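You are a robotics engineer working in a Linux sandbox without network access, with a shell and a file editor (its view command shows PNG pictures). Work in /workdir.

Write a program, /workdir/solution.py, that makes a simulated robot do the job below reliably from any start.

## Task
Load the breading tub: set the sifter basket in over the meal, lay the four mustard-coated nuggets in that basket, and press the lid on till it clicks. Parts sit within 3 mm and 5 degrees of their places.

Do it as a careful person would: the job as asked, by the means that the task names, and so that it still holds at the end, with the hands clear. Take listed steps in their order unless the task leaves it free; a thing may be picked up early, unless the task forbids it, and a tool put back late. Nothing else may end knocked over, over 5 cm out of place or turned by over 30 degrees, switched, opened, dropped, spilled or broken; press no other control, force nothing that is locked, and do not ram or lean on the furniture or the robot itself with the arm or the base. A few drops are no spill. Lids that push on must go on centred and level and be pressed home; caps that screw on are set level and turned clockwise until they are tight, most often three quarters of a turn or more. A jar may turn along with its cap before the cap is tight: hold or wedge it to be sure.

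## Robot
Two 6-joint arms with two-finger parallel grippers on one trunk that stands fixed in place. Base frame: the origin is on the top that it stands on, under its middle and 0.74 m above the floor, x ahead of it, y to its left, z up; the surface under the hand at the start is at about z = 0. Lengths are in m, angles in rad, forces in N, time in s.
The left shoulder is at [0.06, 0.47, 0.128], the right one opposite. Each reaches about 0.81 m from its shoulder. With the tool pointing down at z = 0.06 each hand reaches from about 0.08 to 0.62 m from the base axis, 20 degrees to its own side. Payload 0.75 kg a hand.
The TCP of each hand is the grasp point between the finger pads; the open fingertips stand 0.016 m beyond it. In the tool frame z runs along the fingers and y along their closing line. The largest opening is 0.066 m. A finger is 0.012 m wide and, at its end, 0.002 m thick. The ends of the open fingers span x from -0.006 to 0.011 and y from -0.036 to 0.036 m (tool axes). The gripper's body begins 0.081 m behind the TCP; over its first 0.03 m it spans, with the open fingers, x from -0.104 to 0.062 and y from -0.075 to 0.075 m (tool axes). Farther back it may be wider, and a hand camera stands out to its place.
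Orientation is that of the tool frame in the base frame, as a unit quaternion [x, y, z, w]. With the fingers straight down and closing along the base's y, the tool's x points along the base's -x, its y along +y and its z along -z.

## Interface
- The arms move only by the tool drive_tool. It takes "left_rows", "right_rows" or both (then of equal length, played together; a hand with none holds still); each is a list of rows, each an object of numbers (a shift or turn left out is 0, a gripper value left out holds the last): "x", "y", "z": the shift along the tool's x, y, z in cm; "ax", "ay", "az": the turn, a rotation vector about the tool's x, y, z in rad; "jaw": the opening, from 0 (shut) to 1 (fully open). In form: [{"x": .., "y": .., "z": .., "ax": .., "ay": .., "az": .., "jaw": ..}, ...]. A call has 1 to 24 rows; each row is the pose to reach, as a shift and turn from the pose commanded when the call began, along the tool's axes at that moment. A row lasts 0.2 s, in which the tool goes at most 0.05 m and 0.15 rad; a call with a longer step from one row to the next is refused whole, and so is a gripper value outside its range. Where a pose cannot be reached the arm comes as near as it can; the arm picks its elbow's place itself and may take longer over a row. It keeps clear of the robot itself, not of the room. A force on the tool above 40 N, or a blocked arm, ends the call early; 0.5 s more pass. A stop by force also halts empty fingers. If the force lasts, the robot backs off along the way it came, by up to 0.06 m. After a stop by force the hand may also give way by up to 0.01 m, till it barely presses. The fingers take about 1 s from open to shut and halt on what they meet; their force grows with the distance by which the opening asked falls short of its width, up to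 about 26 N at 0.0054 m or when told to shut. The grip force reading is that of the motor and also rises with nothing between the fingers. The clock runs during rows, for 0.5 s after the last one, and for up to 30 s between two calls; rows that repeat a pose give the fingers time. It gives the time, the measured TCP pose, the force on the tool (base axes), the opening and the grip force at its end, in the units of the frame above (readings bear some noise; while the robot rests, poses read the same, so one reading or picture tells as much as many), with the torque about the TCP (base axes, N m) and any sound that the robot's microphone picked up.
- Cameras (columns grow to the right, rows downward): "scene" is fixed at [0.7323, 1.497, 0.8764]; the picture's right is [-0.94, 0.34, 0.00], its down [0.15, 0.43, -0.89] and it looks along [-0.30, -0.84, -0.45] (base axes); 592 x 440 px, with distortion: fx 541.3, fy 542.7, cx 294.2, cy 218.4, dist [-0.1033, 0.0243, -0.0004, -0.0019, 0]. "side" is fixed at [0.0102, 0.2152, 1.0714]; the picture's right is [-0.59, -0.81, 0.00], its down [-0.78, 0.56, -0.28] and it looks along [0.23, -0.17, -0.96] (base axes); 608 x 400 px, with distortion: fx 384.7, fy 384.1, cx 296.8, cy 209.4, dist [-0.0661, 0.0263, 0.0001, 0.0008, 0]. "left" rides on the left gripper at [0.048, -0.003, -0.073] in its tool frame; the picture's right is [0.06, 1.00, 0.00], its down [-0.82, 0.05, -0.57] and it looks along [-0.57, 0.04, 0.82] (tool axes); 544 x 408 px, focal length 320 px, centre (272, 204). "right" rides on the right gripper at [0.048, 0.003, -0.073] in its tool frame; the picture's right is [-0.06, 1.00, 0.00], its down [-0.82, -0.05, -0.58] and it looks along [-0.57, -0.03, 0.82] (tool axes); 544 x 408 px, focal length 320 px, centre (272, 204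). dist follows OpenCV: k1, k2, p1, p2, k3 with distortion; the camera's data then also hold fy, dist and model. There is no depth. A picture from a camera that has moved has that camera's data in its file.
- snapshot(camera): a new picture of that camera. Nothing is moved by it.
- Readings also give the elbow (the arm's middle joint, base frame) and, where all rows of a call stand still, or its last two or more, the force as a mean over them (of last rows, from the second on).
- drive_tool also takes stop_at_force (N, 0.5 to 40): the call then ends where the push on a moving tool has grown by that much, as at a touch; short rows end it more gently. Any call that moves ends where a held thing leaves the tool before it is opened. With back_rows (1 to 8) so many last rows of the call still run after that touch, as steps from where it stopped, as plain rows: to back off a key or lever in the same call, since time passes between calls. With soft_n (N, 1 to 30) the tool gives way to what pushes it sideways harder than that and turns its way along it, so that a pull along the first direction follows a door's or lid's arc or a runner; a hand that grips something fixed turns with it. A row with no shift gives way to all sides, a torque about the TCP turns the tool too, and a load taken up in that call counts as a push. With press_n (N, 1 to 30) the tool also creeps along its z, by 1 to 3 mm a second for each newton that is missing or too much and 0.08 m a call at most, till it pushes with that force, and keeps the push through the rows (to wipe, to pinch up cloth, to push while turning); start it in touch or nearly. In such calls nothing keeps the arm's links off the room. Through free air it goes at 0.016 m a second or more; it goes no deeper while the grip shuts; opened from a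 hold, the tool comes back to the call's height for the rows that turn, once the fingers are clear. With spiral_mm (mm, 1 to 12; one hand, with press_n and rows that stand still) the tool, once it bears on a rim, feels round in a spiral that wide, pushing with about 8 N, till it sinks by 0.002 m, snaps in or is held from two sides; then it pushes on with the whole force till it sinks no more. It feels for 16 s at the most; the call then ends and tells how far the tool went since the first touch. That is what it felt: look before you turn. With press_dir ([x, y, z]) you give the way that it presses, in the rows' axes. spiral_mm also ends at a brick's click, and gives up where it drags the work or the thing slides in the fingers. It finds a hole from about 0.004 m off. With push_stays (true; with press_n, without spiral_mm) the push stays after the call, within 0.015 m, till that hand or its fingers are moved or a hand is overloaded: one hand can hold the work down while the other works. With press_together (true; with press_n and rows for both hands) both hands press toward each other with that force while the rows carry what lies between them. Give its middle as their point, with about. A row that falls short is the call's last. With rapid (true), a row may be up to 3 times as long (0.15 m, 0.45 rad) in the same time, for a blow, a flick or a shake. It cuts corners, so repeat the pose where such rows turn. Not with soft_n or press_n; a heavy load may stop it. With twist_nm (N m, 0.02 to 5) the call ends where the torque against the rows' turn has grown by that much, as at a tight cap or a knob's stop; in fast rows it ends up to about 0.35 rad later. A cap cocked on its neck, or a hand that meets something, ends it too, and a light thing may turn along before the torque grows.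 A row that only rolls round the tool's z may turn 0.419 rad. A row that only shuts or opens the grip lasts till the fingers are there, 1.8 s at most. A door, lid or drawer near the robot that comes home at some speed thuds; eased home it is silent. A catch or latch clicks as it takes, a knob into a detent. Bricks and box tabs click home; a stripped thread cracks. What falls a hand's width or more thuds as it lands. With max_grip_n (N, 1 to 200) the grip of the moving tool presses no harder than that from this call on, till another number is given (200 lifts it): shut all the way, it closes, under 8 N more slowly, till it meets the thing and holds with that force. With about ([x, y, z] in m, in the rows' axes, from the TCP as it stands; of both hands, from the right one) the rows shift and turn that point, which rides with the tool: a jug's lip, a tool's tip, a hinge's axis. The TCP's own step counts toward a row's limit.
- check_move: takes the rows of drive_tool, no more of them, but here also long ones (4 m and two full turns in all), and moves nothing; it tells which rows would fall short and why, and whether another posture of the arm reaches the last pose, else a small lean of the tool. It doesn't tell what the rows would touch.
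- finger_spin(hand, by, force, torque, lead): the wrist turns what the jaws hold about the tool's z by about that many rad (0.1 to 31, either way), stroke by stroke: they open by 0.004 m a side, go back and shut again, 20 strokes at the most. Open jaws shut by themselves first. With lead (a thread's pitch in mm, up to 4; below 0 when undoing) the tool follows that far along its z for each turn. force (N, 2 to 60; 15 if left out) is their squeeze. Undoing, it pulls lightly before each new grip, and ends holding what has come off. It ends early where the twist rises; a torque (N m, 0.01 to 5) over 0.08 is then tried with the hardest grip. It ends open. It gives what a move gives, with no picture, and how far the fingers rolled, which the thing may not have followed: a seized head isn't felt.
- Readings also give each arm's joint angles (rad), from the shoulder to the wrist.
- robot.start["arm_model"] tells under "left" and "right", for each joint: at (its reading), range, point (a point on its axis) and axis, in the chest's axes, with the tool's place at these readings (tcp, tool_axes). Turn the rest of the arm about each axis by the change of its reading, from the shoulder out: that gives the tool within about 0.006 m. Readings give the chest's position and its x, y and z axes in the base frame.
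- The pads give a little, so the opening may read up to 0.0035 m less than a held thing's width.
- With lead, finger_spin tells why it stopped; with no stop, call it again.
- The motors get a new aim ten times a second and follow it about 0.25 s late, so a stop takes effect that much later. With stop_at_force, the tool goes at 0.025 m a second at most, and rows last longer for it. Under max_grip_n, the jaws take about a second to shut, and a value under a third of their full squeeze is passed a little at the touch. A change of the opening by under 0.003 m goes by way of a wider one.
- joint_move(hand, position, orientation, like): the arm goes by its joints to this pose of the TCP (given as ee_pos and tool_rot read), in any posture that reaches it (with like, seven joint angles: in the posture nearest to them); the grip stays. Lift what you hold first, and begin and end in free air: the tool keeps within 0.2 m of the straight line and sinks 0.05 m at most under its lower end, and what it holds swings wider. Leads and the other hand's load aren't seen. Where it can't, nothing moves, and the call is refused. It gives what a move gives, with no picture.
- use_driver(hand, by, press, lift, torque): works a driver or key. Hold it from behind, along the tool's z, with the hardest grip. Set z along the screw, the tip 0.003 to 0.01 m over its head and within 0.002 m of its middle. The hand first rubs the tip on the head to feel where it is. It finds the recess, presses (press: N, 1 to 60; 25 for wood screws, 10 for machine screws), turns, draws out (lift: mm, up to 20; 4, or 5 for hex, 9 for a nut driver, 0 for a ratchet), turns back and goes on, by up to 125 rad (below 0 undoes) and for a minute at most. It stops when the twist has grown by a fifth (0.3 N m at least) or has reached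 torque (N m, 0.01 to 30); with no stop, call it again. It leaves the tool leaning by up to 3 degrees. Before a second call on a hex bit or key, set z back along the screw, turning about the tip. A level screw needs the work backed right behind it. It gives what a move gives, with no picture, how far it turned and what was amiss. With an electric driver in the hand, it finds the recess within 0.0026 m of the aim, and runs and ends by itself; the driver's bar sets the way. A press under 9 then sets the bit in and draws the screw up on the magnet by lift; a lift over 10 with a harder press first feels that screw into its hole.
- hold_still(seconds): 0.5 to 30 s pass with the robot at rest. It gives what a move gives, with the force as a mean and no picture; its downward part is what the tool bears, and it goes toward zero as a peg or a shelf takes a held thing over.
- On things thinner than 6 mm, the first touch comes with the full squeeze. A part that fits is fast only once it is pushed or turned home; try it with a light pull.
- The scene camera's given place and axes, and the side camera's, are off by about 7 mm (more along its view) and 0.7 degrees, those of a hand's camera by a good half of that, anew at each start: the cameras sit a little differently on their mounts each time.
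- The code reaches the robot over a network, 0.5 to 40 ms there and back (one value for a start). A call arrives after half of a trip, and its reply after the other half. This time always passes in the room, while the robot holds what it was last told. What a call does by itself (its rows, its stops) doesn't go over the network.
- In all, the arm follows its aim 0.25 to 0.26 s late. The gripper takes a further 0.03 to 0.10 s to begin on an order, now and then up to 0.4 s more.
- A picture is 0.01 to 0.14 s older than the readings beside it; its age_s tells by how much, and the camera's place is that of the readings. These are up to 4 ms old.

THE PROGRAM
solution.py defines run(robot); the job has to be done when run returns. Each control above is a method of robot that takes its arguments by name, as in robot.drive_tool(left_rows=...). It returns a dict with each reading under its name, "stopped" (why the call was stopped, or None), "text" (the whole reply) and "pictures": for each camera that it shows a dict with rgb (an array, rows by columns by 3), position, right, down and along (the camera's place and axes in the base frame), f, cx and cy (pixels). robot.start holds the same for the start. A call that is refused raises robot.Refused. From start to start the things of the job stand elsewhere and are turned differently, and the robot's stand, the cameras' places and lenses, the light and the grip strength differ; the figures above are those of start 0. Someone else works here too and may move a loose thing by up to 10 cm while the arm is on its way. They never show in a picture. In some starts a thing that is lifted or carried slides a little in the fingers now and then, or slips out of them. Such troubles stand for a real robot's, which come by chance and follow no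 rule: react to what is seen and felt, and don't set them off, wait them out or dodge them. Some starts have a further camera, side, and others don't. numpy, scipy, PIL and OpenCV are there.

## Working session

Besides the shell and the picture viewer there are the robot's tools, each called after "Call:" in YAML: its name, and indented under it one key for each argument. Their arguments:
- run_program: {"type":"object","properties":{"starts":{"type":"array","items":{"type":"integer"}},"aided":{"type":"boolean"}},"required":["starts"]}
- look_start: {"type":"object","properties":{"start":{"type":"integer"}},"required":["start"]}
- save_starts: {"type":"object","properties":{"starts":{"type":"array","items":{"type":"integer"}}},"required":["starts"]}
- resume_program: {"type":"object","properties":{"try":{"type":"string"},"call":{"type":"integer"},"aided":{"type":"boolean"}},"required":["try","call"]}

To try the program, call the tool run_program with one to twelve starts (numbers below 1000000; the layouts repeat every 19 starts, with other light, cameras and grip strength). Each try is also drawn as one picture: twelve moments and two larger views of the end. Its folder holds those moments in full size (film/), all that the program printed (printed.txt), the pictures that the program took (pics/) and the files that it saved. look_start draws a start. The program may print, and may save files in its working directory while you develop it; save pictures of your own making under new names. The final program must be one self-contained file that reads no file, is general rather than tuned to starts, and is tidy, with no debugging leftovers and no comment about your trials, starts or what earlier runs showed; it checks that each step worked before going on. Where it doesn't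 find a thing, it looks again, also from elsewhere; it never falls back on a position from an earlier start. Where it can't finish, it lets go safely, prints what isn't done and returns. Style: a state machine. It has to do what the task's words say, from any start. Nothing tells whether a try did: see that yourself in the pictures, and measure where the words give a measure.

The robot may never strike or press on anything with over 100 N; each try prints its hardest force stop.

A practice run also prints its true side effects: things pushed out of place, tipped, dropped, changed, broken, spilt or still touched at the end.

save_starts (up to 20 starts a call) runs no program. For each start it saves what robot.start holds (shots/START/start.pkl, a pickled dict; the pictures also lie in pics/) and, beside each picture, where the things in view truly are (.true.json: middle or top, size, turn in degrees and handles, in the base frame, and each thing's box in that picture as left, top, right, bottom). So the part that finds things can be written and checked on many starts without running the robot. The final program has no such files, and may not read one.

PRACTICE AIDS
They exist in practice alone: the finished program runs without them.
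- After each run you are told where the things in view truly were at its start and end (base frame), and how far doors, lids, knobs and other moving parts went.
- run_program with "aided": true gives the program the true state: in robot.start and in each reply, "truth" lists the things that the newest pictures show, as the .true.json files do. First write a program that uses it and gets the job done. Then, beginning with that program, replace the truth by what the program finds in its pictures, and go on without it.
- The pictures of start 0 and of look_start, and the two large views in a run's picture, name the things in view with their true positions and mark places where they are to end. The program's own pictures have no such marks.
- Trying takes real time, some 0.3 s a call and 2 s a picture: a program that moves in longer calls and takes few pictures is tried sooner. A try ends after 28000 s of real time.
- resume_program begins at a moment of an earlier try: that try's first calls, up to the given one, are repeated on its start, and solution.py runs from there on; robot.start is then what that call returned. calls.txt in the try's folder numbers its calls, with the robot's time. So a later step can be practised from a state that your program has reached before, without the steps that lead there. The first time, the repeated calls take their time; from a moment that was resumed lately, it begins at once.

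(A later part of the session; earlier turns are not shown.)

View /workdir/tmp/m_scene_0.png

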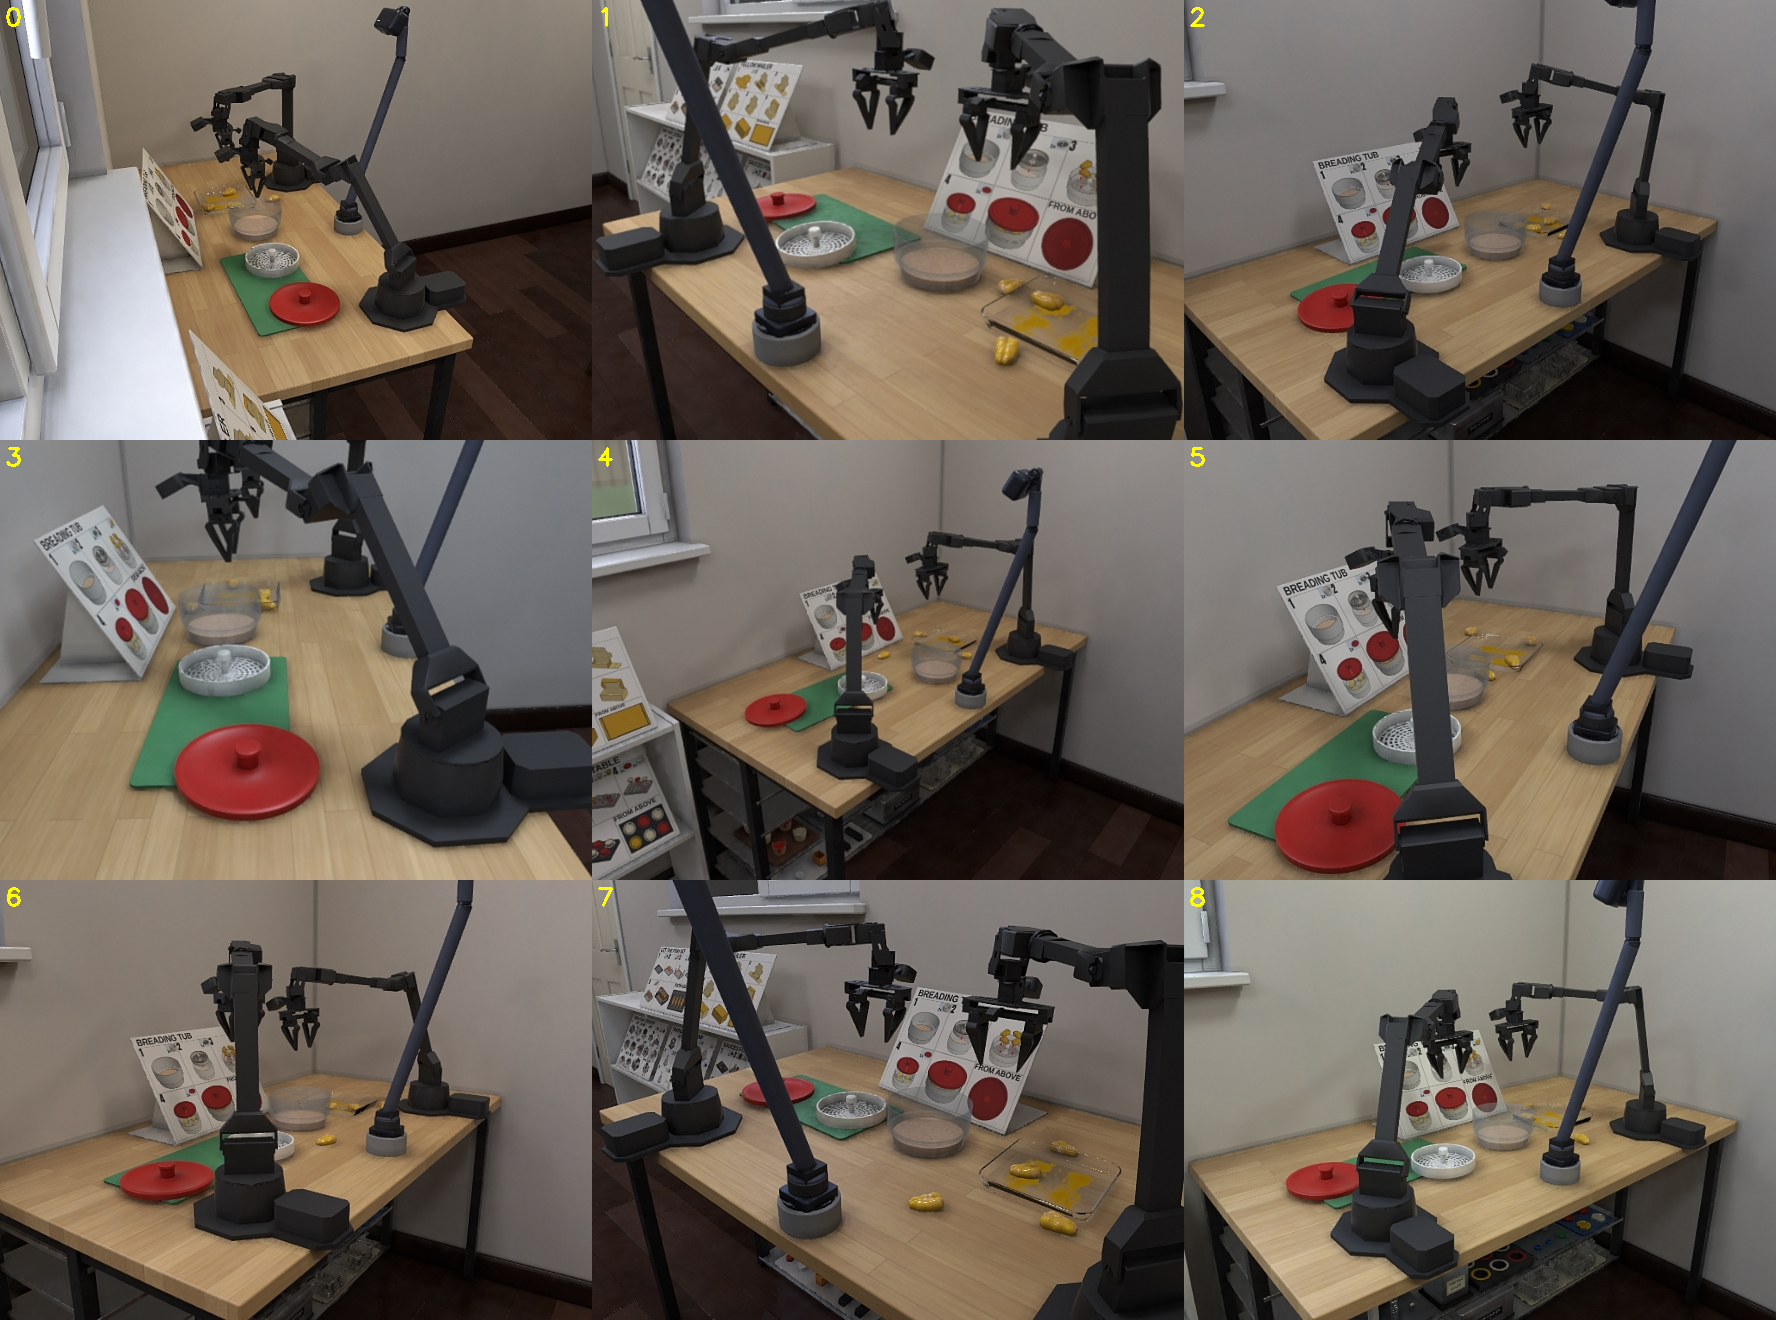

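View /workdir/tmp/m_side_0.png

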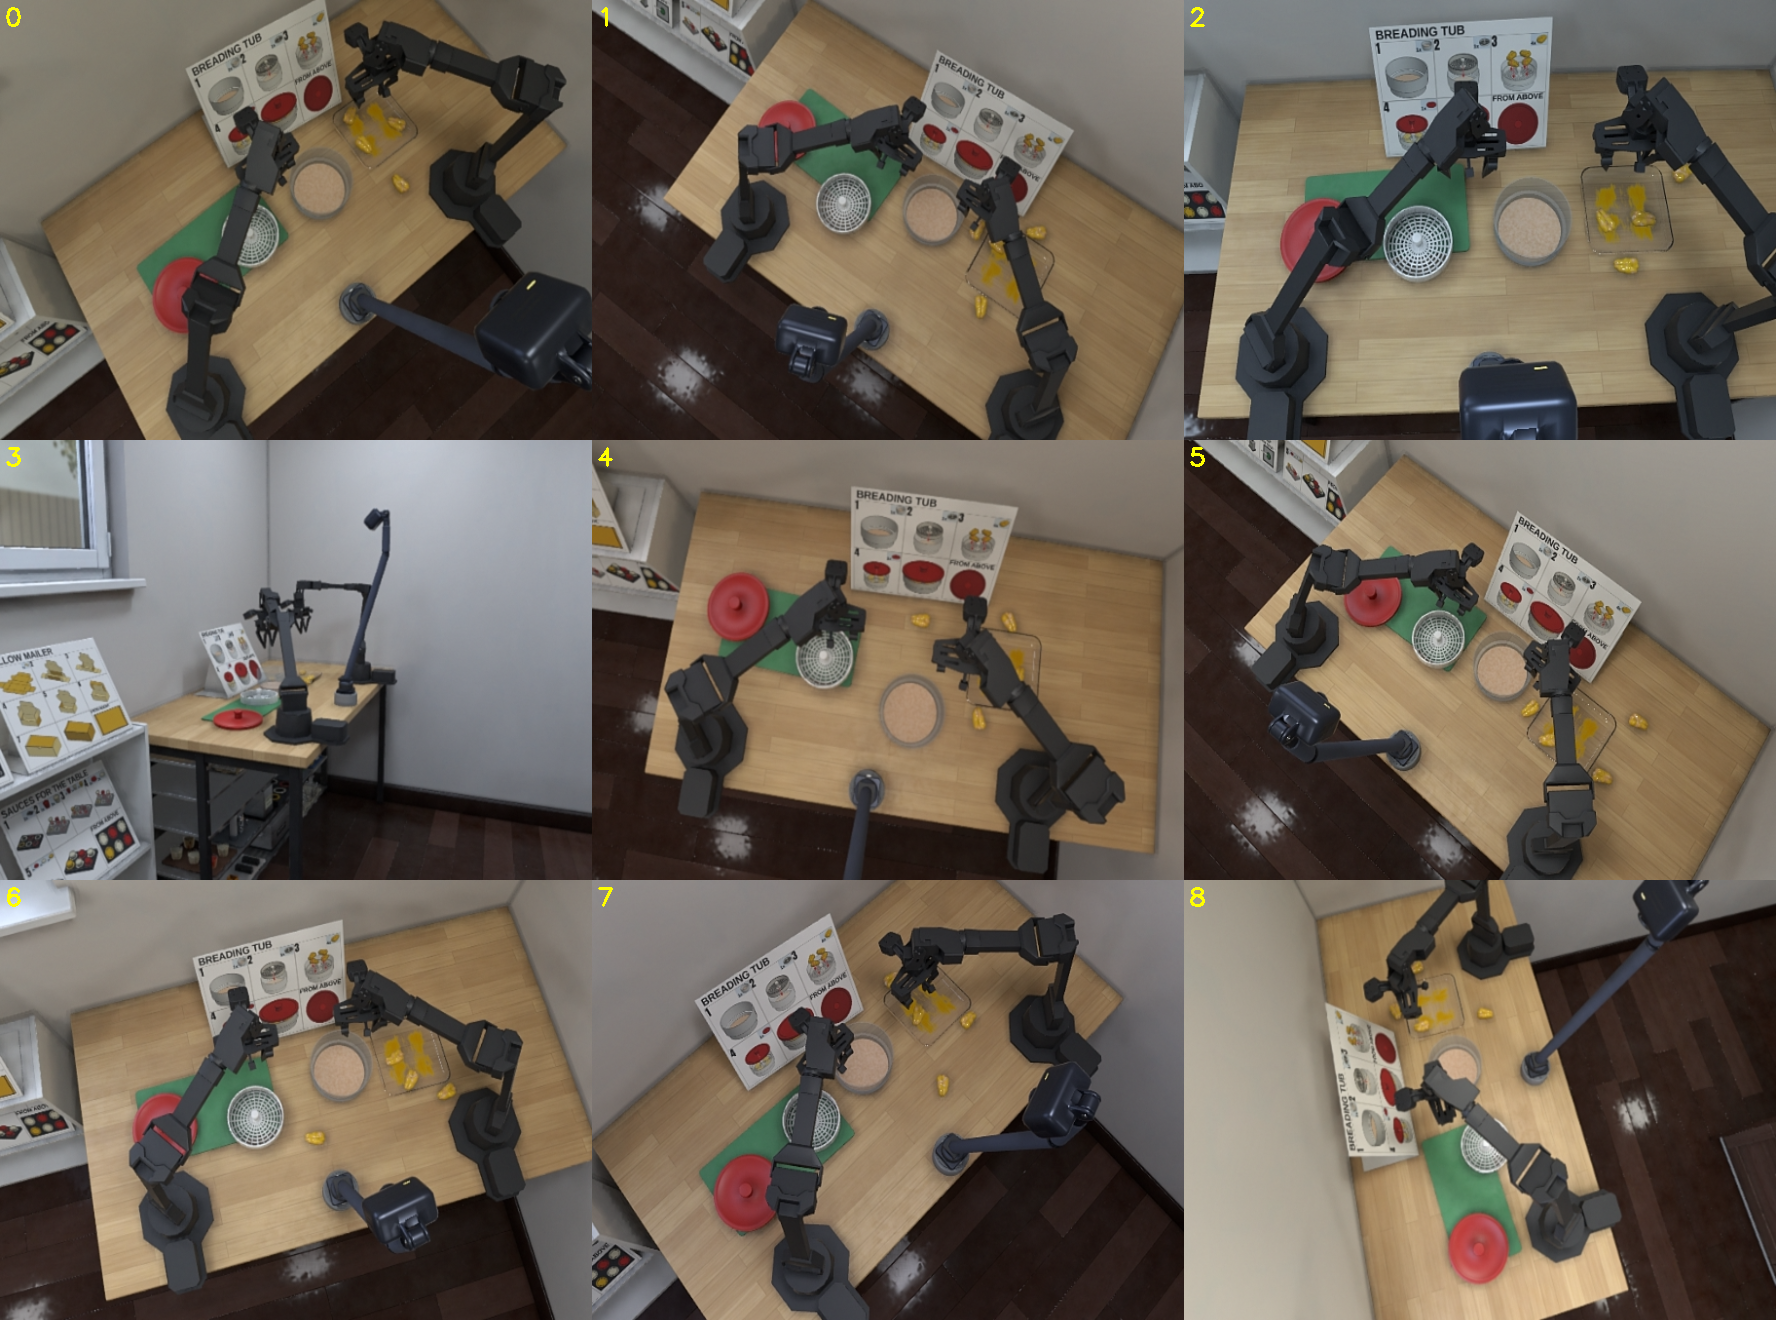

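View /workdir/tmp/m_right_0.png

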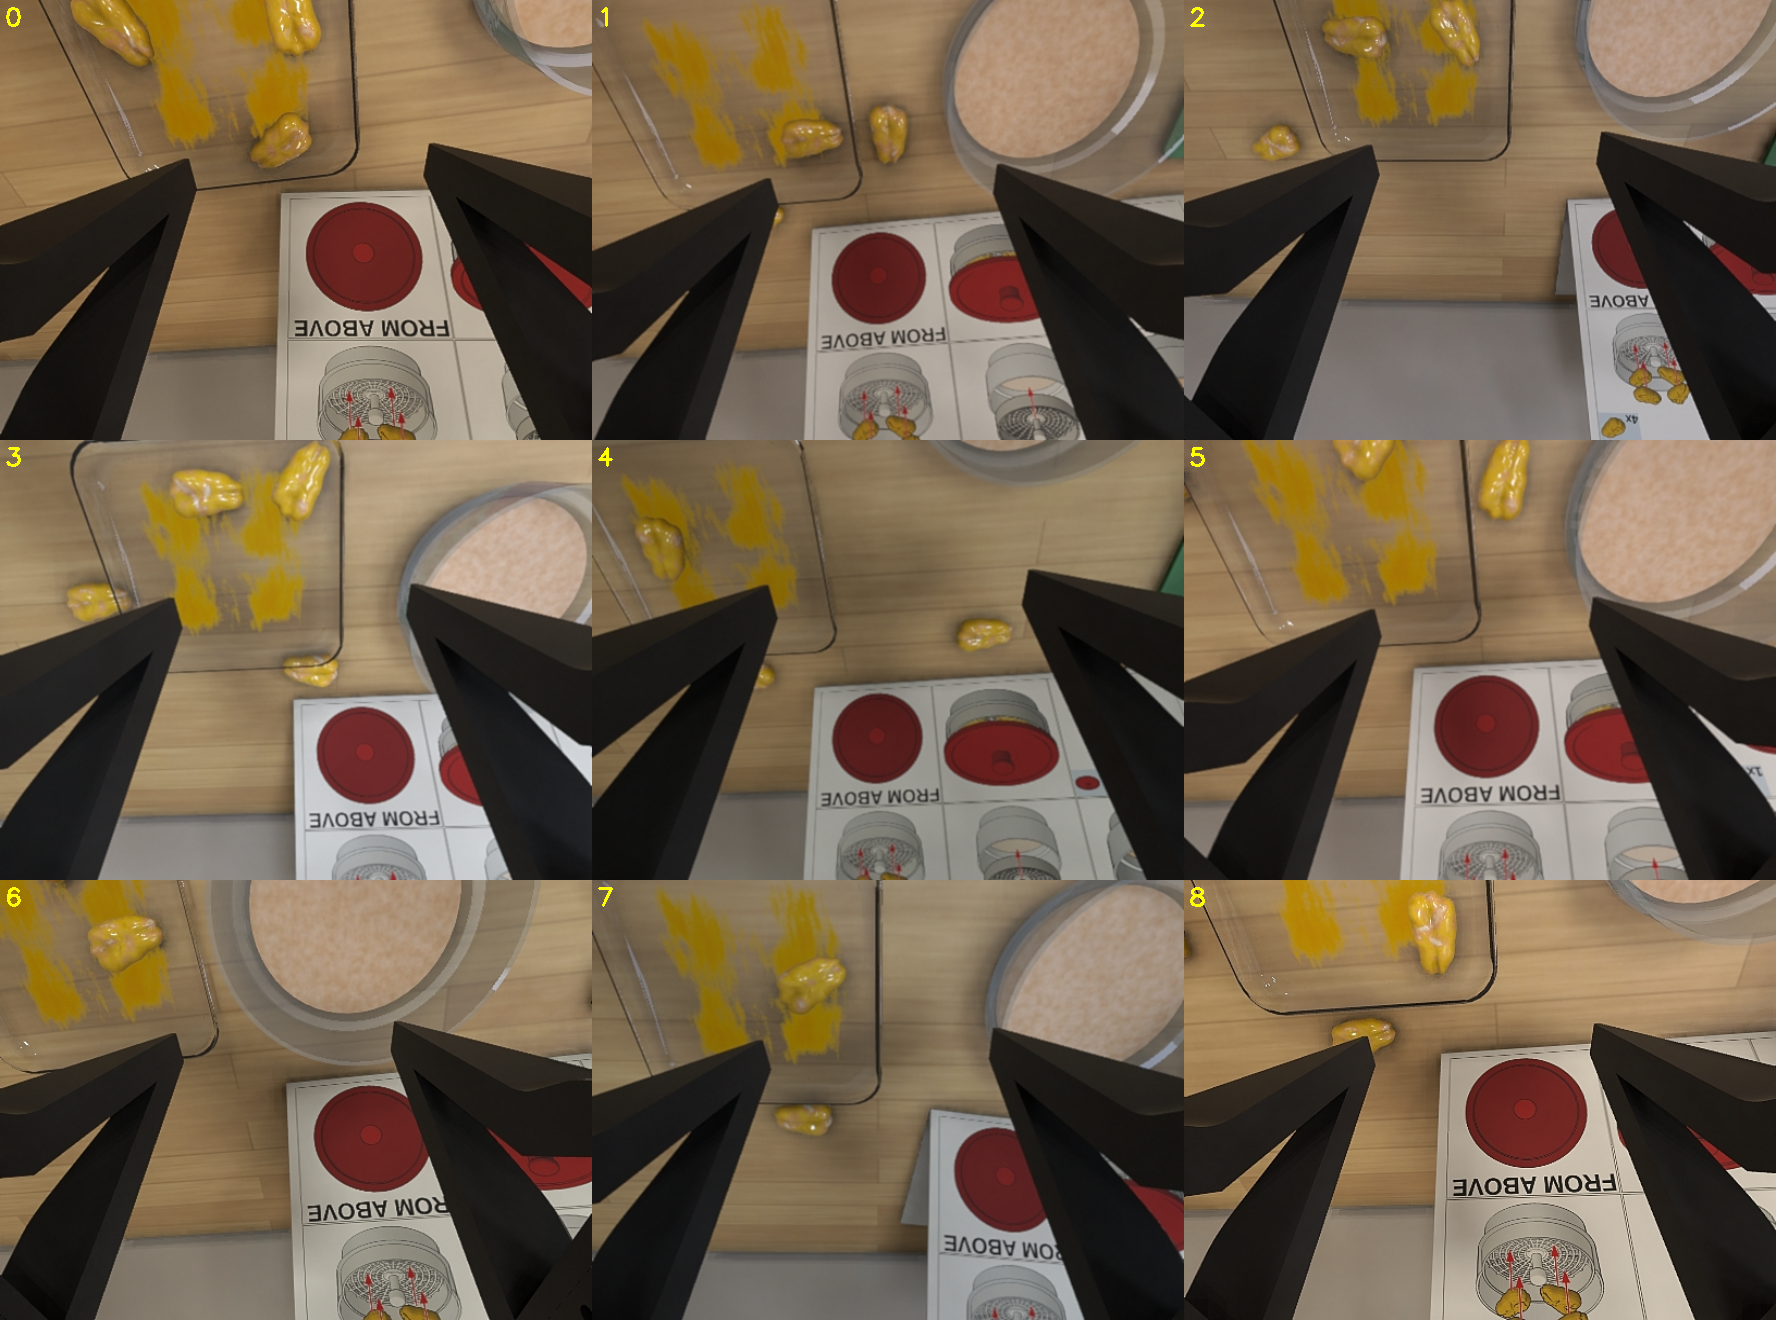

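```bash
cd /workdir; cat > solution.py <<'E'
import numpy as np, pickle, cv2
from scipy.spatial.transform import Rotation as Rot

DOWN = np.diag([-1., 1., -1.])
def yawR(a): return Rot.from_euler('z', a).as_matrix() @ DOWN

class Rb:
    def __init__(s, robot):
        s.r = robot; s.last = robot.start; s.log=[]
    def pose(s, h):
        return np.array(s.last[h+'_ee_pos']), Rot.from_quat(s.last[h+'_tool_rot']).as_matrix()
    def go(s, h, p, R, jaw=None, **kw):
        p0, R0 = s.pose(h)
        d = R0.T @ (np.array(p) - p0); w = Rot.from_matrix(R0.T @ R).as_rotvec()
        n = int(max(1, np.ceil(np.linalg.norm(d)/0.04), np.ceil(np.linalg.norm(w)/0.13)))
        rows=[]
        for i in range(1, n+1):
            t=i/n
            r=dict(zip(['x','y','z','ax','ay','az'], map(float, list(d*t*100)+list(w*t))))
            if jaw is not None: r['jaw']=jaw
            rows.append(r)
        s.last = s.r.drive_tool(**{h+'_rows': rows}, **kw)
        p1,R1=s.pose(h)
        print(h, 'err', np.round((p1-p)*1000,1), np.round(np.degrees(Rot.from_matrix(R1@R.T).as_rotvec()),1), s.last['stopped'], s.last[h+'_wrist_force'], list(s.last['pictures']))
        return s.last
    def snap(s, cam, name):
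        r = s.r.snapshot(camera=cam)
        s.log.append((name, cam, r, s.last if False else {k:v for k,v in s.last.items() if k!='pictures'}))
        cv2.imwrite(f'x_{name}.png', r['pictures'][cam]['rgb'][:,:,::-1])
        return r

def run(robot):
    b = Rb(robot)
    print([a for a in dir(robot) if not a.startswith('_')])
    T = {t['name']:t for t in robot.start['truth']}
    print(robot.start['truth'][0])
    tub=np.array(T['breading tub']['centre']); bas=np.array(T['sifter basket']['centre']); lid=np.array(T['breading tub lid']['centre']); lf=np.array(T['breading tub leaflet']['centre'])
    r=b.go('left', [bas[0],bas[1],0.2], yawR(0))
    print(r['text'])
    r=b.snap('left','bas1'); print(r.keys()); print(r['text'])
    b.go('left', [bas[0],bas[1],0.12], yawR(0)); b.snap('left','bas2')
    b.go('left', [bas[0]-0.03,bas[1],0.10], yawR(0)); b.snap('left','bas3')
    b.go('left', [lid[0],lid[1],0.16], yawR(0)); 
    b.go('left', [lid[0]-0.03,lid[1],0.12], yawR(0)); b.snap('left','lid1')
    b.go('left', [lid[0]-0.03,lid[1],0.25], yawR(0));
    b.go('right', [tub[0]-0.04,tub[1],0.2], yawR(0)); b.snap('right','tub1')
    b.go('right', [tub[0]-0.04,tub[1],0.14], yawR(0)); b.snap('right','tub2')
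    b.go('right', [tub[0]-0.14,tub[1],0.14], yawR(0)); b.snap('right','tub3')
    b.go('right', [tub[0]-0.04,tub[1],0.25], yawR(0))
    P=Rot.from_euler('y',-0.55).as_matrix()
    b.go('right', [lf[0]-0.17,lf[1]-0.13,0.27], P@yawR(0)); b.snap('right','lf1')
    b.go('right', [lf[0]-0.10,lf[1]-0.13,0.23], P@yawR(0)); b.snap('right','lf2')
    b.go('right', [lf[0]-0.12,lf[1]-0.0,0.23], P@yawR(0)); b.snap('right','lf3')
    b.go('right', [lf[0]-0.16,lf[1]+0.07,0.16], P@yawR(0)); b.snap('right','lf4')
    pickle.dump(b.log, open('log.pkl','wb'))
E
```

```text
(no output)
```

Call:
run_program:
  starts: [0]
  aided: true

```text
start 0: the program ran to its end; ended at 18 s after 25 calls; force stops 0; side effects: none; picture: runs/002_start0/film.png
truly, at the start (base frame, m): breading tub middle [0.305, -0.096, 0.046], turned -123.0 degrees; sifter basket middle [0.321, 0.143, 0.032], turned 89.0 degrees; mustard-coated catfish nugget middle [0.331, -0.294, 0.016], turned 100.0 degrees; mustard-coated catfish nugget middle [0.178, -0.312, 0.011], turned -85.0 degrees; mustard-coated catfish nugget middle [0.43, -0.318, 0.016], turned -147.0 degrees; mustard-coated catfish nugget middle [0.323, -0.421, 0.016], turned -59.0 degrees; breading tub lid middle [0.303, 0.38, 0.028], turned -88.0 degrees; square glass dish middle [0.355, -0.355, 0.014], turned -90.0 degrees; green drying board middle [0.355, 0.258, 0.004], turned -88.0 degrees; breading tub leaflet middle [0.602, -0.128, 0.133], turned -96.0 degrees
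truly, at the end (base frame, m): breading tub middle [0.305, -0.096, 0.046], turned -123.0 degrees; sifter basket middle [0.321, 0.143, 0.032], turned 89.0 degrees; mustard-coated catfish nugget middle [0.331, -0.294, 0.016], turned 100.0 degrees; mustard-coated catfish nugget middle [0.178, -0.312, 0.011], turned -85.0 degrees; mustard-coated catfish nugget middle [0.43, -0.318, 0.016], turned -147.0 degrees; mustard-coated catfish nugget middle [0.323, -0.421, 0.016], turned -59.0 degrees; breading tub lid middle [0.303, 0.38, 0.028], turned -88.0 degrees; breading tub leaflet middle [0.602, -0.128, 0.133], turned -96.0 degrees; green drying board middle [0.355, 0.258, 0.004], turned -88.0 degrees; square glass dish middle [0.355, -0.355, 0.014], turned -90.0 degrees
['Refused', 'start']
{'name': 'breading tub', 'centre': [0.305, -0.096, 0.046], 'size': [0.181, 0.181, 0.092], 'yaw': -123.0, 'tilt': 0, 'foot_top_z': [0.0, 0.092]}
left err [-1.3 -2.8 -2.2] [0.3 0.2 0. ] None [4.8, -6.6, 1.6] []
time: 1.2
left_ee_pos: [0.3197, 0.1402, 0.1978]
left_tool_rot: [0.0, 1.0, 0.003, -0.002]
left_wrist_force: [4.8, -6.6, 1.6]
left_moment: [0.02, 0.06, 0.09]
left_width: 0.0662
left_gripper_force: 0.0
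left_joint angles: [0.904, 0.211, 0.0, 1.396, 0.0, 1.539, 0.904]
left_elbow: [0.134, 0.3756, 0.4111]
right_ee_pos: [0.3563, -0.282, 0.2277]
right_tool_rot: [-0.003, 1.0, -0.004, -0.009]
right_wrist_force: [-0.7, 0.1, -0.5]
right_moment: [-0.03, -0.03, -0.05]
right_width: 0.0662
right_gripper_force: 0.1
right_joint angles: [0.564, -0.016, 0.0, 1.592, 0.003, 1.587, 0.559]
right_elbow: [0.1073, -0.4418, 0.4283]
left joints allow a turn about the tool's z of: [3.84, -2.094]
chest position: [0.0002, 0.0, 0.128]
chest axes: [[1.0, 0.0, 0.0], [0.0, 1.0, 0.0], [0.0, 0.0, 1.0]]
dict_keys(['stopped', 'text', 'taken', 'truth', 'pictures'])
taken
left err [ 0.7 -1.1  8.3] [-0.9 -0.7 -0.1] None [0.2, -1.8, 1.6] []
left err [ 2.1  3.4 -8.6] [0.8 0.6 0.1] None [4.7, -4.8, -0.7] []
left err [-0.6 -3.8 -1.4] [-1.1  0.   0.3] None [4.3, -2.4, 1.4] []
left err [-0.8  2.7  3. ] [ 0.   0.1 -0.2] None [4.5, -1.3, 0.7] []
left err [-2.1  3.1 -5.6] [ 0.1  0.3 -0.1] None [-1.8, 0.7, -2.6] []
right err [-1.2 -3.1 -4.4] [-0.8 -0.3  0.3] None [-3.6, -5.9, -3.6] []
right err [3.3 3.3 6.8] [ 0.5 -0.5 -0.2] None [1.7, 1.6, 2.4] []
right err [ 1.1  0.7 -7.7] [-0.7  0.   0.2] None [3.2, 5.6, 0.1] []
right err [-3.9 -4.8  2.4] [ 0.1  0.2 -0.8] None [-3.5, -7.2, -3.6] []
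right err [ 3.5  5.  -4.5] [0.6 1.1 0. ] None [5.2, 5.4, 2.4] []
right err [-3.8 -3.   2.5] [ 0.2 -0.1  0.3] None [-6.1, -2.9, -3.3] []
right err [1.7 0.8 0.5] [-0.3 -0.1  0.6] None [-6.4, -7.4, -3.0] []
right err [ 2.6 -0.5  4.1] [ 0.1 -0.5 -0.3] None [-0.7, -2.0, 1.7] []
```

```bash
cd /workdir; ls runs/002_start0 runs/002_start0/pics; cat runs/002_start0/calls.txt | head -30; cat > mont.py <<'E'
import sys, cv2, numpy as np
# usage: mont.py out cols scale files...
out=sys.argv[1]; cols=int(sys.argv[2]); sc=float(sys.argv[3]); ims=[]
for f in sys.argv[4:]:
    im=cv2.imread(f)
    if ims: im=cv2.resize(im,(ims[0].shape[1],ims[0].shape[0]),interpolation=cv2.INTER_CUBIC if sc>1 else cv2.INTER_AREA)
    else: im=cv2.resize(im,None,fx=sc,fy=sc,interpolation=cv2.INTER_CUBIC if sc>1 else cv2.INTER_AREA)
    cv2.putText(im,f.split('/')[-1][:-4],(4,14),0,0.45,(0,255,255),1)
    ims.append(im)
while len(ims)%cols: ims.append(np.zeros_like(ims[0]))
cv2.imwrite(out,np.vstack([np.hstack(ims[i:i+cols]) for i in range(0,len(ims),cols)]))
E
cd runs/002_start0; python3 ../../mont.py ../../tmp/a.png 3 1 x_bas1.png x_bas2.png x_bas3.png x_lid1.png x_tub1.png x_tub2.png x_tub3.png x_lf1.png x_lf2.png x_lf3.png x_lf4.png
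```

```text
runs/002_start0:
calls.txt
film
film.png
log.pkl
pics
printed.txt
solution.py
x_bas1.png
x_bas2.png
x_bas3.png
x_lf1.png
x_lf2.png
x_lf3.png
x_lf4.png
x_lid1.png
x_tub1.png
x_tub2.png
x_tub3.png

runs/002_start0/pics:
000_left.json
000_left.png
000_right.json
000_right.png
000_scene.json
000_scene.png
000_side.json
000_side.png
002_left.json
002_left.png
004_left.json
004_left.png
006_left.json
006_left.png
010_left.json
010_left.png
013_right.json
013_right.png
016_right.json
016_right.png
018_right.json
018_right.png
021_right.json
021_right.png
024_right.json
024_right.png
026_right.json
026_right.png
028_right.json
028_right.png
1 1.2 s drive_tool
2 1.3 s snapshot
3 2.2 s drive_tool
4 2.3 s snapshot
5 3.3 s drive_tool
6 3.3 s snapshot
7 5.3 s drive_tool
8 6.2 s drive_tool
9 6.2 s snapshot
10 7.6 s drive_tool
11 9.4 s drive_tool
12 9.4 s snapshot
13 10.4 s drive_tool
14 10.4 s snapshot
15 11.6 s drive_tool
16 11.6 s snapshot
17 13.0 s drive_tool
18 14.8 s drive_tool
19 14.8 s snapshot
20 15.8 s drive_tool
21 15.8 s snapshot
22 17.2 s drive_tool
23 17.2 s snapshot
24 18.4 s drive_tool
25 18.4 s snapshot
```

View /workdir/tmp/a.png

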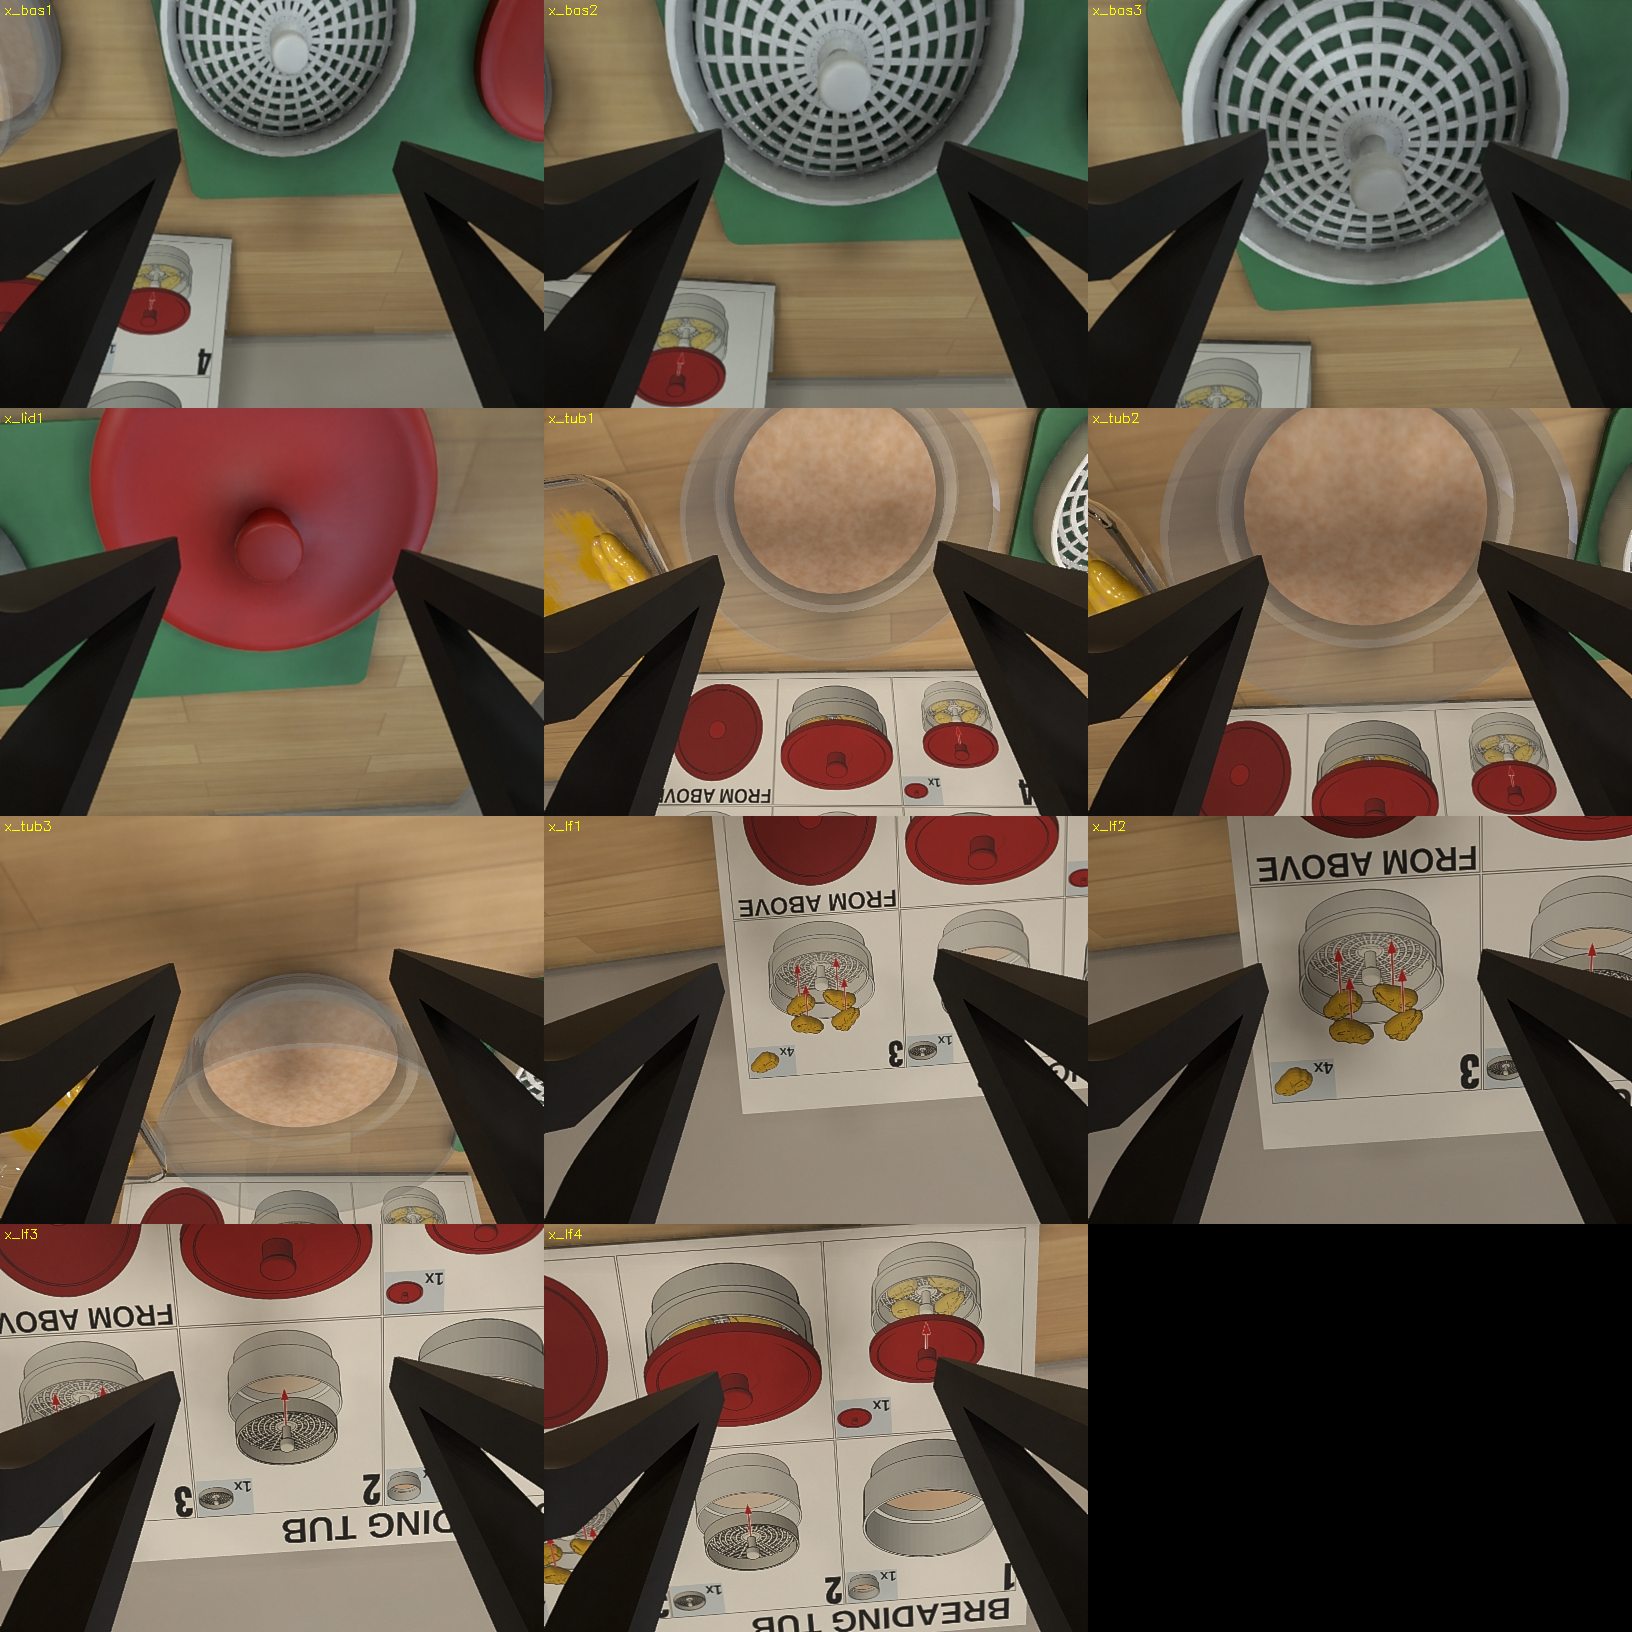

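```bash
cd /workdir/runs/002_start0; python3 -c "
import cv2,numpy as np
a=cv2.imread('x_lf2.png')[60:290,170:400]; b=cv2.imread('x_lf4.png')[5:205,290:490]; c=cv2.imread('x_lf4.png')[20:220,90:290]
f=lambda x: cv2.resize(x[::-1,::-1],(560,560),interpolation=cv2.INTER_CUBIC)
cv2.imwrite('../../tmp/a.png',np.hstack([f(a),f(b),f(c)]))"; cat pics/004_left.json; python3 -c "
import pickle
L=pickle.load(open('log.pkl','rb'))
print(L[0][2]['truth'], L[0][2]['taken'])
print(L[0][3].keys())"
```

```text
{"position": [0.2736, 0.1412, 0.2004], "right": [-0.0579, 0.9982, -0.0158], "down": [0.8093, 0.0562, 0.5847], "along": [0.5846, 0.021, -0.811], "f": 320.5, "cx": 272.0, "cy": 204.0, "age_s": 0.015}[{'name': 'breading tub', 'centre': [0.305, -0.096, 0.046], 'size': [0.181, 0.181, 0.092], 'yaw': -123.0, 'tilt': 0, 'foot_top_z': [0.0, 0.092]}, {'name': 'sifter basket', 'centre': [0.321, 0.143, 0.032], 'size': [0.165, 0.165, 0.048], 'yaw': 89.0, 'tilt': 0, 'foot_top_z': [0.008, 0.056]}, {'name': 'mustard-coated catfish nugget', 'centre': [0.331, -0.294, 0.016], 'size': [0.036, 0.06, 0.021], 'yaw': 100.0, 'tilt': 0, 'foot_top_z': [0.005, 0.026]}, {'name': 'mustard-coated catfish nugget', 'centre': [0.178, -0.312, 0.011], 'size': [0.036, 0.06, 0.021], 'yaw': -85.0, 'tilt': 0, 'foot_top_z': [0.0, 0.021]}, {'name': 'mustard-coated catfish nugget', 'centre': [0.43, -0.318, 0.016], 'size': [0.036, 0.06, 0.021], 'yaw': -147.0, 'tilt': 0, 'foot_top_z': [0.005, 0.026]}, {'name': 'mustard-coated catfish nugget', 'centre': [0.323, -0.421, 0.016], 'size': [0.036, 0.06, 0.021], 'yaw': -59.0, 'tilt': 0, 'foot_top_z': [0.005, 0.026]}, {'name': 'breading tub lid', 'centre': [0.303, 0.38, 0.028], 'size': [0.195, 0.195, 0.04], 'yaw': -88.0, 'tilt': 0, 'foot_top_z': [0.008, 0.048]}, {'name': 'green drying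 board', 'centre': [0.355, 0.258, 0.004], 'size': [0.41, 0.215, 0.008], 'yaw': -88.0, 'tilt': 0, 'foot_top_z': [0.0, 0.008]}, {'name': 'square glass dish', 'centre': [0.355, -0.355, 0.014], 'size': [0.21, 0.21, 0.028], 'yaw': -90.0, 'tilt': 0, 'foot_top_z': [0.0, 0.028]}, {'name': 'breading tub leaflet', 'centre': [0.602, -0.128, 0.133], 'size': [0.42, 0.193, 0.265], 'yaw': -96.0, 'tilt': 0, 'foot_top_z': [0.0, 0.265]}] 
dict_keys(['stopped', 'text', 'time', 'left_ee_pos', 'left_tool_rot', 'left_wrist_force', 'left_moment', 'left_width', 'left_gripper_force', 'left_joint angles', 'left_elbow', 'right_ee_pos', 'right_tool_rot', 'right_wrist_force', 'right_moment', 'right_width', 'right_gripper_force', 'right_joint angles', 'right_elbow', "left joints allow a turn about the tool's z of", 'chest position', 'chest axes', 'truth'])
```

View /workdir/tmp/a.png

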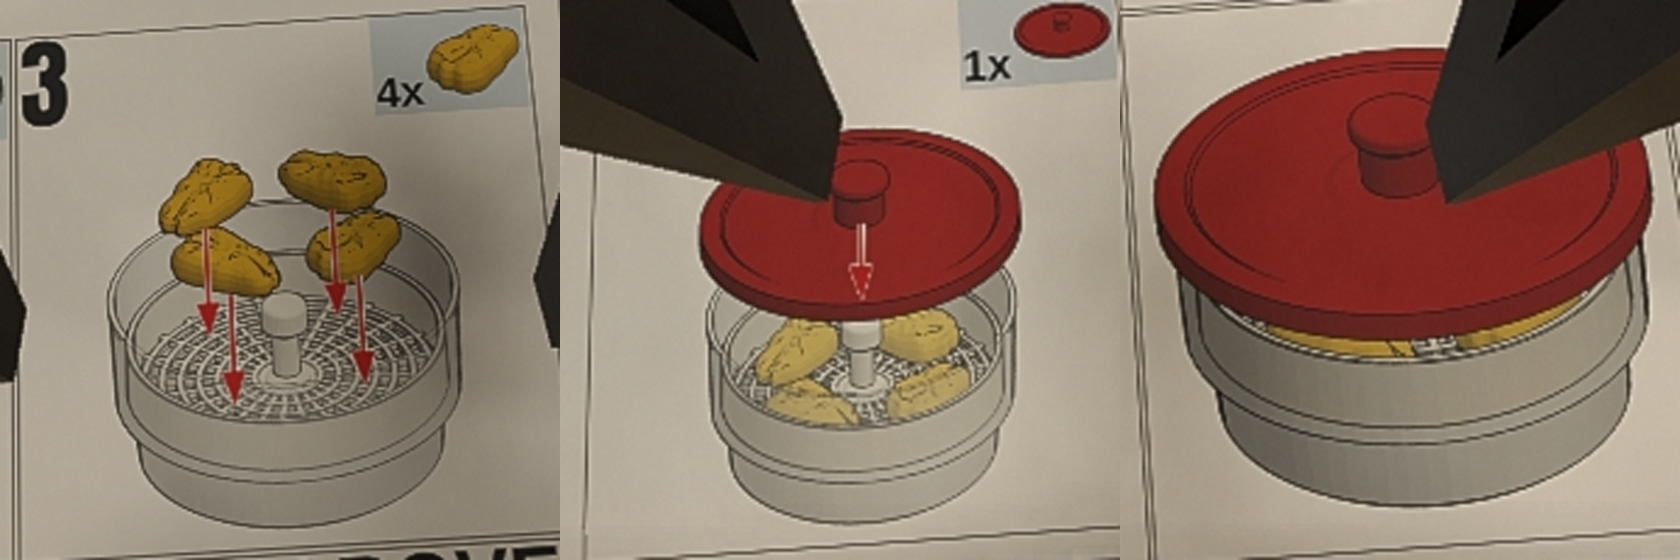

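```bash
cd /workdir; mkdir -p dev; cat > dev/base.py <<'E'
import numpy as np, pickle, cv2
from scipy.spatial.transform import Rotation as Rot
np.set_printoptions(precision=4, suppress=True, linewidth=160)
DOWN = np.diag([-1., 1., -1.])
def rz(a): return Rot.from_euler('z', a).as_matrix()
def toolR(head, lean=0., lean_dir=None):
    """camera looks toward heading; fingers lean toward lean_dir"""
    if lean_dir is None: lean_dir=head
    ax=np.array([np.sin(lean_dir),-np.cos(lean_dir),0])
    return Rot.from_rotvec(ax*lean).as_matrix() @ rz(head) @ DOWN
SH={'left':np.array([.06,.47,.128]),'right':np.array([.06,-.47,.128])}
def az(h,p): return np.arctan2(p[1]-SH[h][1],p[0]-SH[h][0])
class Rb:
    def __init__(s, robot):
        s.r = robot; s.last = robot.start; s.log=[]; s.calls=[]; s.quiet=False
        s.cmd={h:s.pose(h) for h in SH}
    def pose(s, h):
        return np.array(s.last[h+'_ee_pos']), Rot.from_quat(s.last[h+'_tool_rot']).as_matrix()
    def path(s, h, poses, jaw=None, **kw):
        p0,R0=s.cmd[h]; rows=[]
        for p,R in poses:
            d = R0.T @ (np.array(p) - p0); w = Rot.from_matrix(R0.T @ R).as_rotvec()
            r=dict(zip(['x','y','z','ax','ay','az'], map(float, list(d*100)+list(w))))
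            if jaw is not None: r['jaw']=float(jaw)
            rows.append(r)
        s.last = s.r.drive_tool(**{h+'_rows': rows}, **kw)
        s.cmd[h]=(np.array(poses[-1][0],float),poses[-1][1])
        if s.last['stopped']: 
            print('STOP',s.last['stopped']); s.cmd[h]=s.pose(h)
        s.calls.append((h,s.cmd[h],{k:v for k,v in s.last.items() if k not in('pictures',)}))
        return s.last
    def go(s, h, p, R=None, jaw=None, step=0.04, nmin=1, **kw):
        p0, R0 = s.cmd[h]; p=np.array(p,float)
        if R is None: R=R0
        w = Rot.from_matrix(R0.T @ R).as_rotvec()
        n = int(max(nmin, np.ceil(np.linalg.norm(p-p0)/step), np.ceil(np.linalg.norm(w)/0.13)))
        poses=[(p0+(p-p0)*i/n, R0@Rot.from_rotvec(w*i/n).as_matrix()) for i in range(1,n+1)]
        while poses:
            s.path(h,poses[:24],jaw,**kw); poses=poses[24:]
            if s.last['stopped']: break
        p1,R1=s.pose(h)
        if not s.quiet: print(h, p, 'err', np.round((p1-p)*1000,1), np.round(np.degrees(Rot.from_matrix(R1@R.T).as_rotvec()),1), s.last[h+'_wrist_force'], s.last[h+'_width'])
        return s.last
    def jm(s,h,p,R):
        s.last=s.r.joint_move(hand=h,position=[float(x) for x in p],orientation=[float(x) for x in Rot.from_matrix(R).as_quat()])
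        s.cmd[h]=(np.array(p,float),R)
    def snap(s, cam, name):
        r = s.r.snapshot(camera=cam)
        s.log.append((name, cam, r, {k:v for k,v in s.last.items() if k!='pictures'}))
        cv2.imwrite(f'x_{name}.png', r['pictures'][cam]['rgb'][:,:,::-1])
        return r
    def save(s):
        pickle.dump(s.log, open('log.pkl','wb')); pickle.dump(s.calls, open('calls.pkl','wb'))
def thing(r,name): return [t for t in r['truth'] if t['name']==name][0]
E
cat > dev/e1.py <<'E'
def run(robot):
    b=Rb(robot); b.quiet=True
    b.jm('right',[0.3,-0.4,0.25],toolR(0.3))
    p=np.array([0.305,-0.096,0.16]); R=toolR(az('left',p),0.45)
    b.jm('left',p,R)
    print(b.last['text'])
    def show(tag):
        q,Rq=b.pose('left'); print(tag,np.round((b.cmd['left'][0]-p)*1000,1),np.round((q-p)*1000,1),np.round(np.degrees(Rot.from_matrix(Rq@R.T).as_rotvec()),1),b.last['left_wrist_force'])
    show('init')
    b.last=robot.hold_still(seconds=3); show('hold')
    for ax in range(3):
        e=np.eye(3)[ax]
        for k in [2,4,6,8,10,8,6,4,2,0,-2,-4,-2,0]:
            b.go('left',p+e*k*0.001,R); show(ax)
    rng=np.random.default_rng(0)
    for t in range(6):
        d=rng.normal(size=3)*0.01
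        b.go('left',p+d,R); b.go('left',p,R); show('plain')
        poses=[]
        for i in range(12):
            a=0.007*(1-i/12)*(-1)**i
            poses.append((p+a*np.array([0.6,0.6,0.8]),R))
        poses.append((p,R))
        b.path('left',poses); show('dither')
    # gripper pictures
    b.go('left',[0.3,0.2,0.3],toolR(-1.57,0.9))
    b.go('right',[0.3,-0.05,0.25],toolR(1.57,0)); b.snap('left','g1')
    b.go('right',[0.3,-0.05,0.25],toolR(0,0)); b.snap('left','g2')
    b.go('right',[0.3,-0.05,0.25],toolR(-1.57,0),jaw=0); b.snap('left','g3')
    b.save()
E
cat dev/base.py dev/e1.py > solution.py
```

```text
(no output)
```

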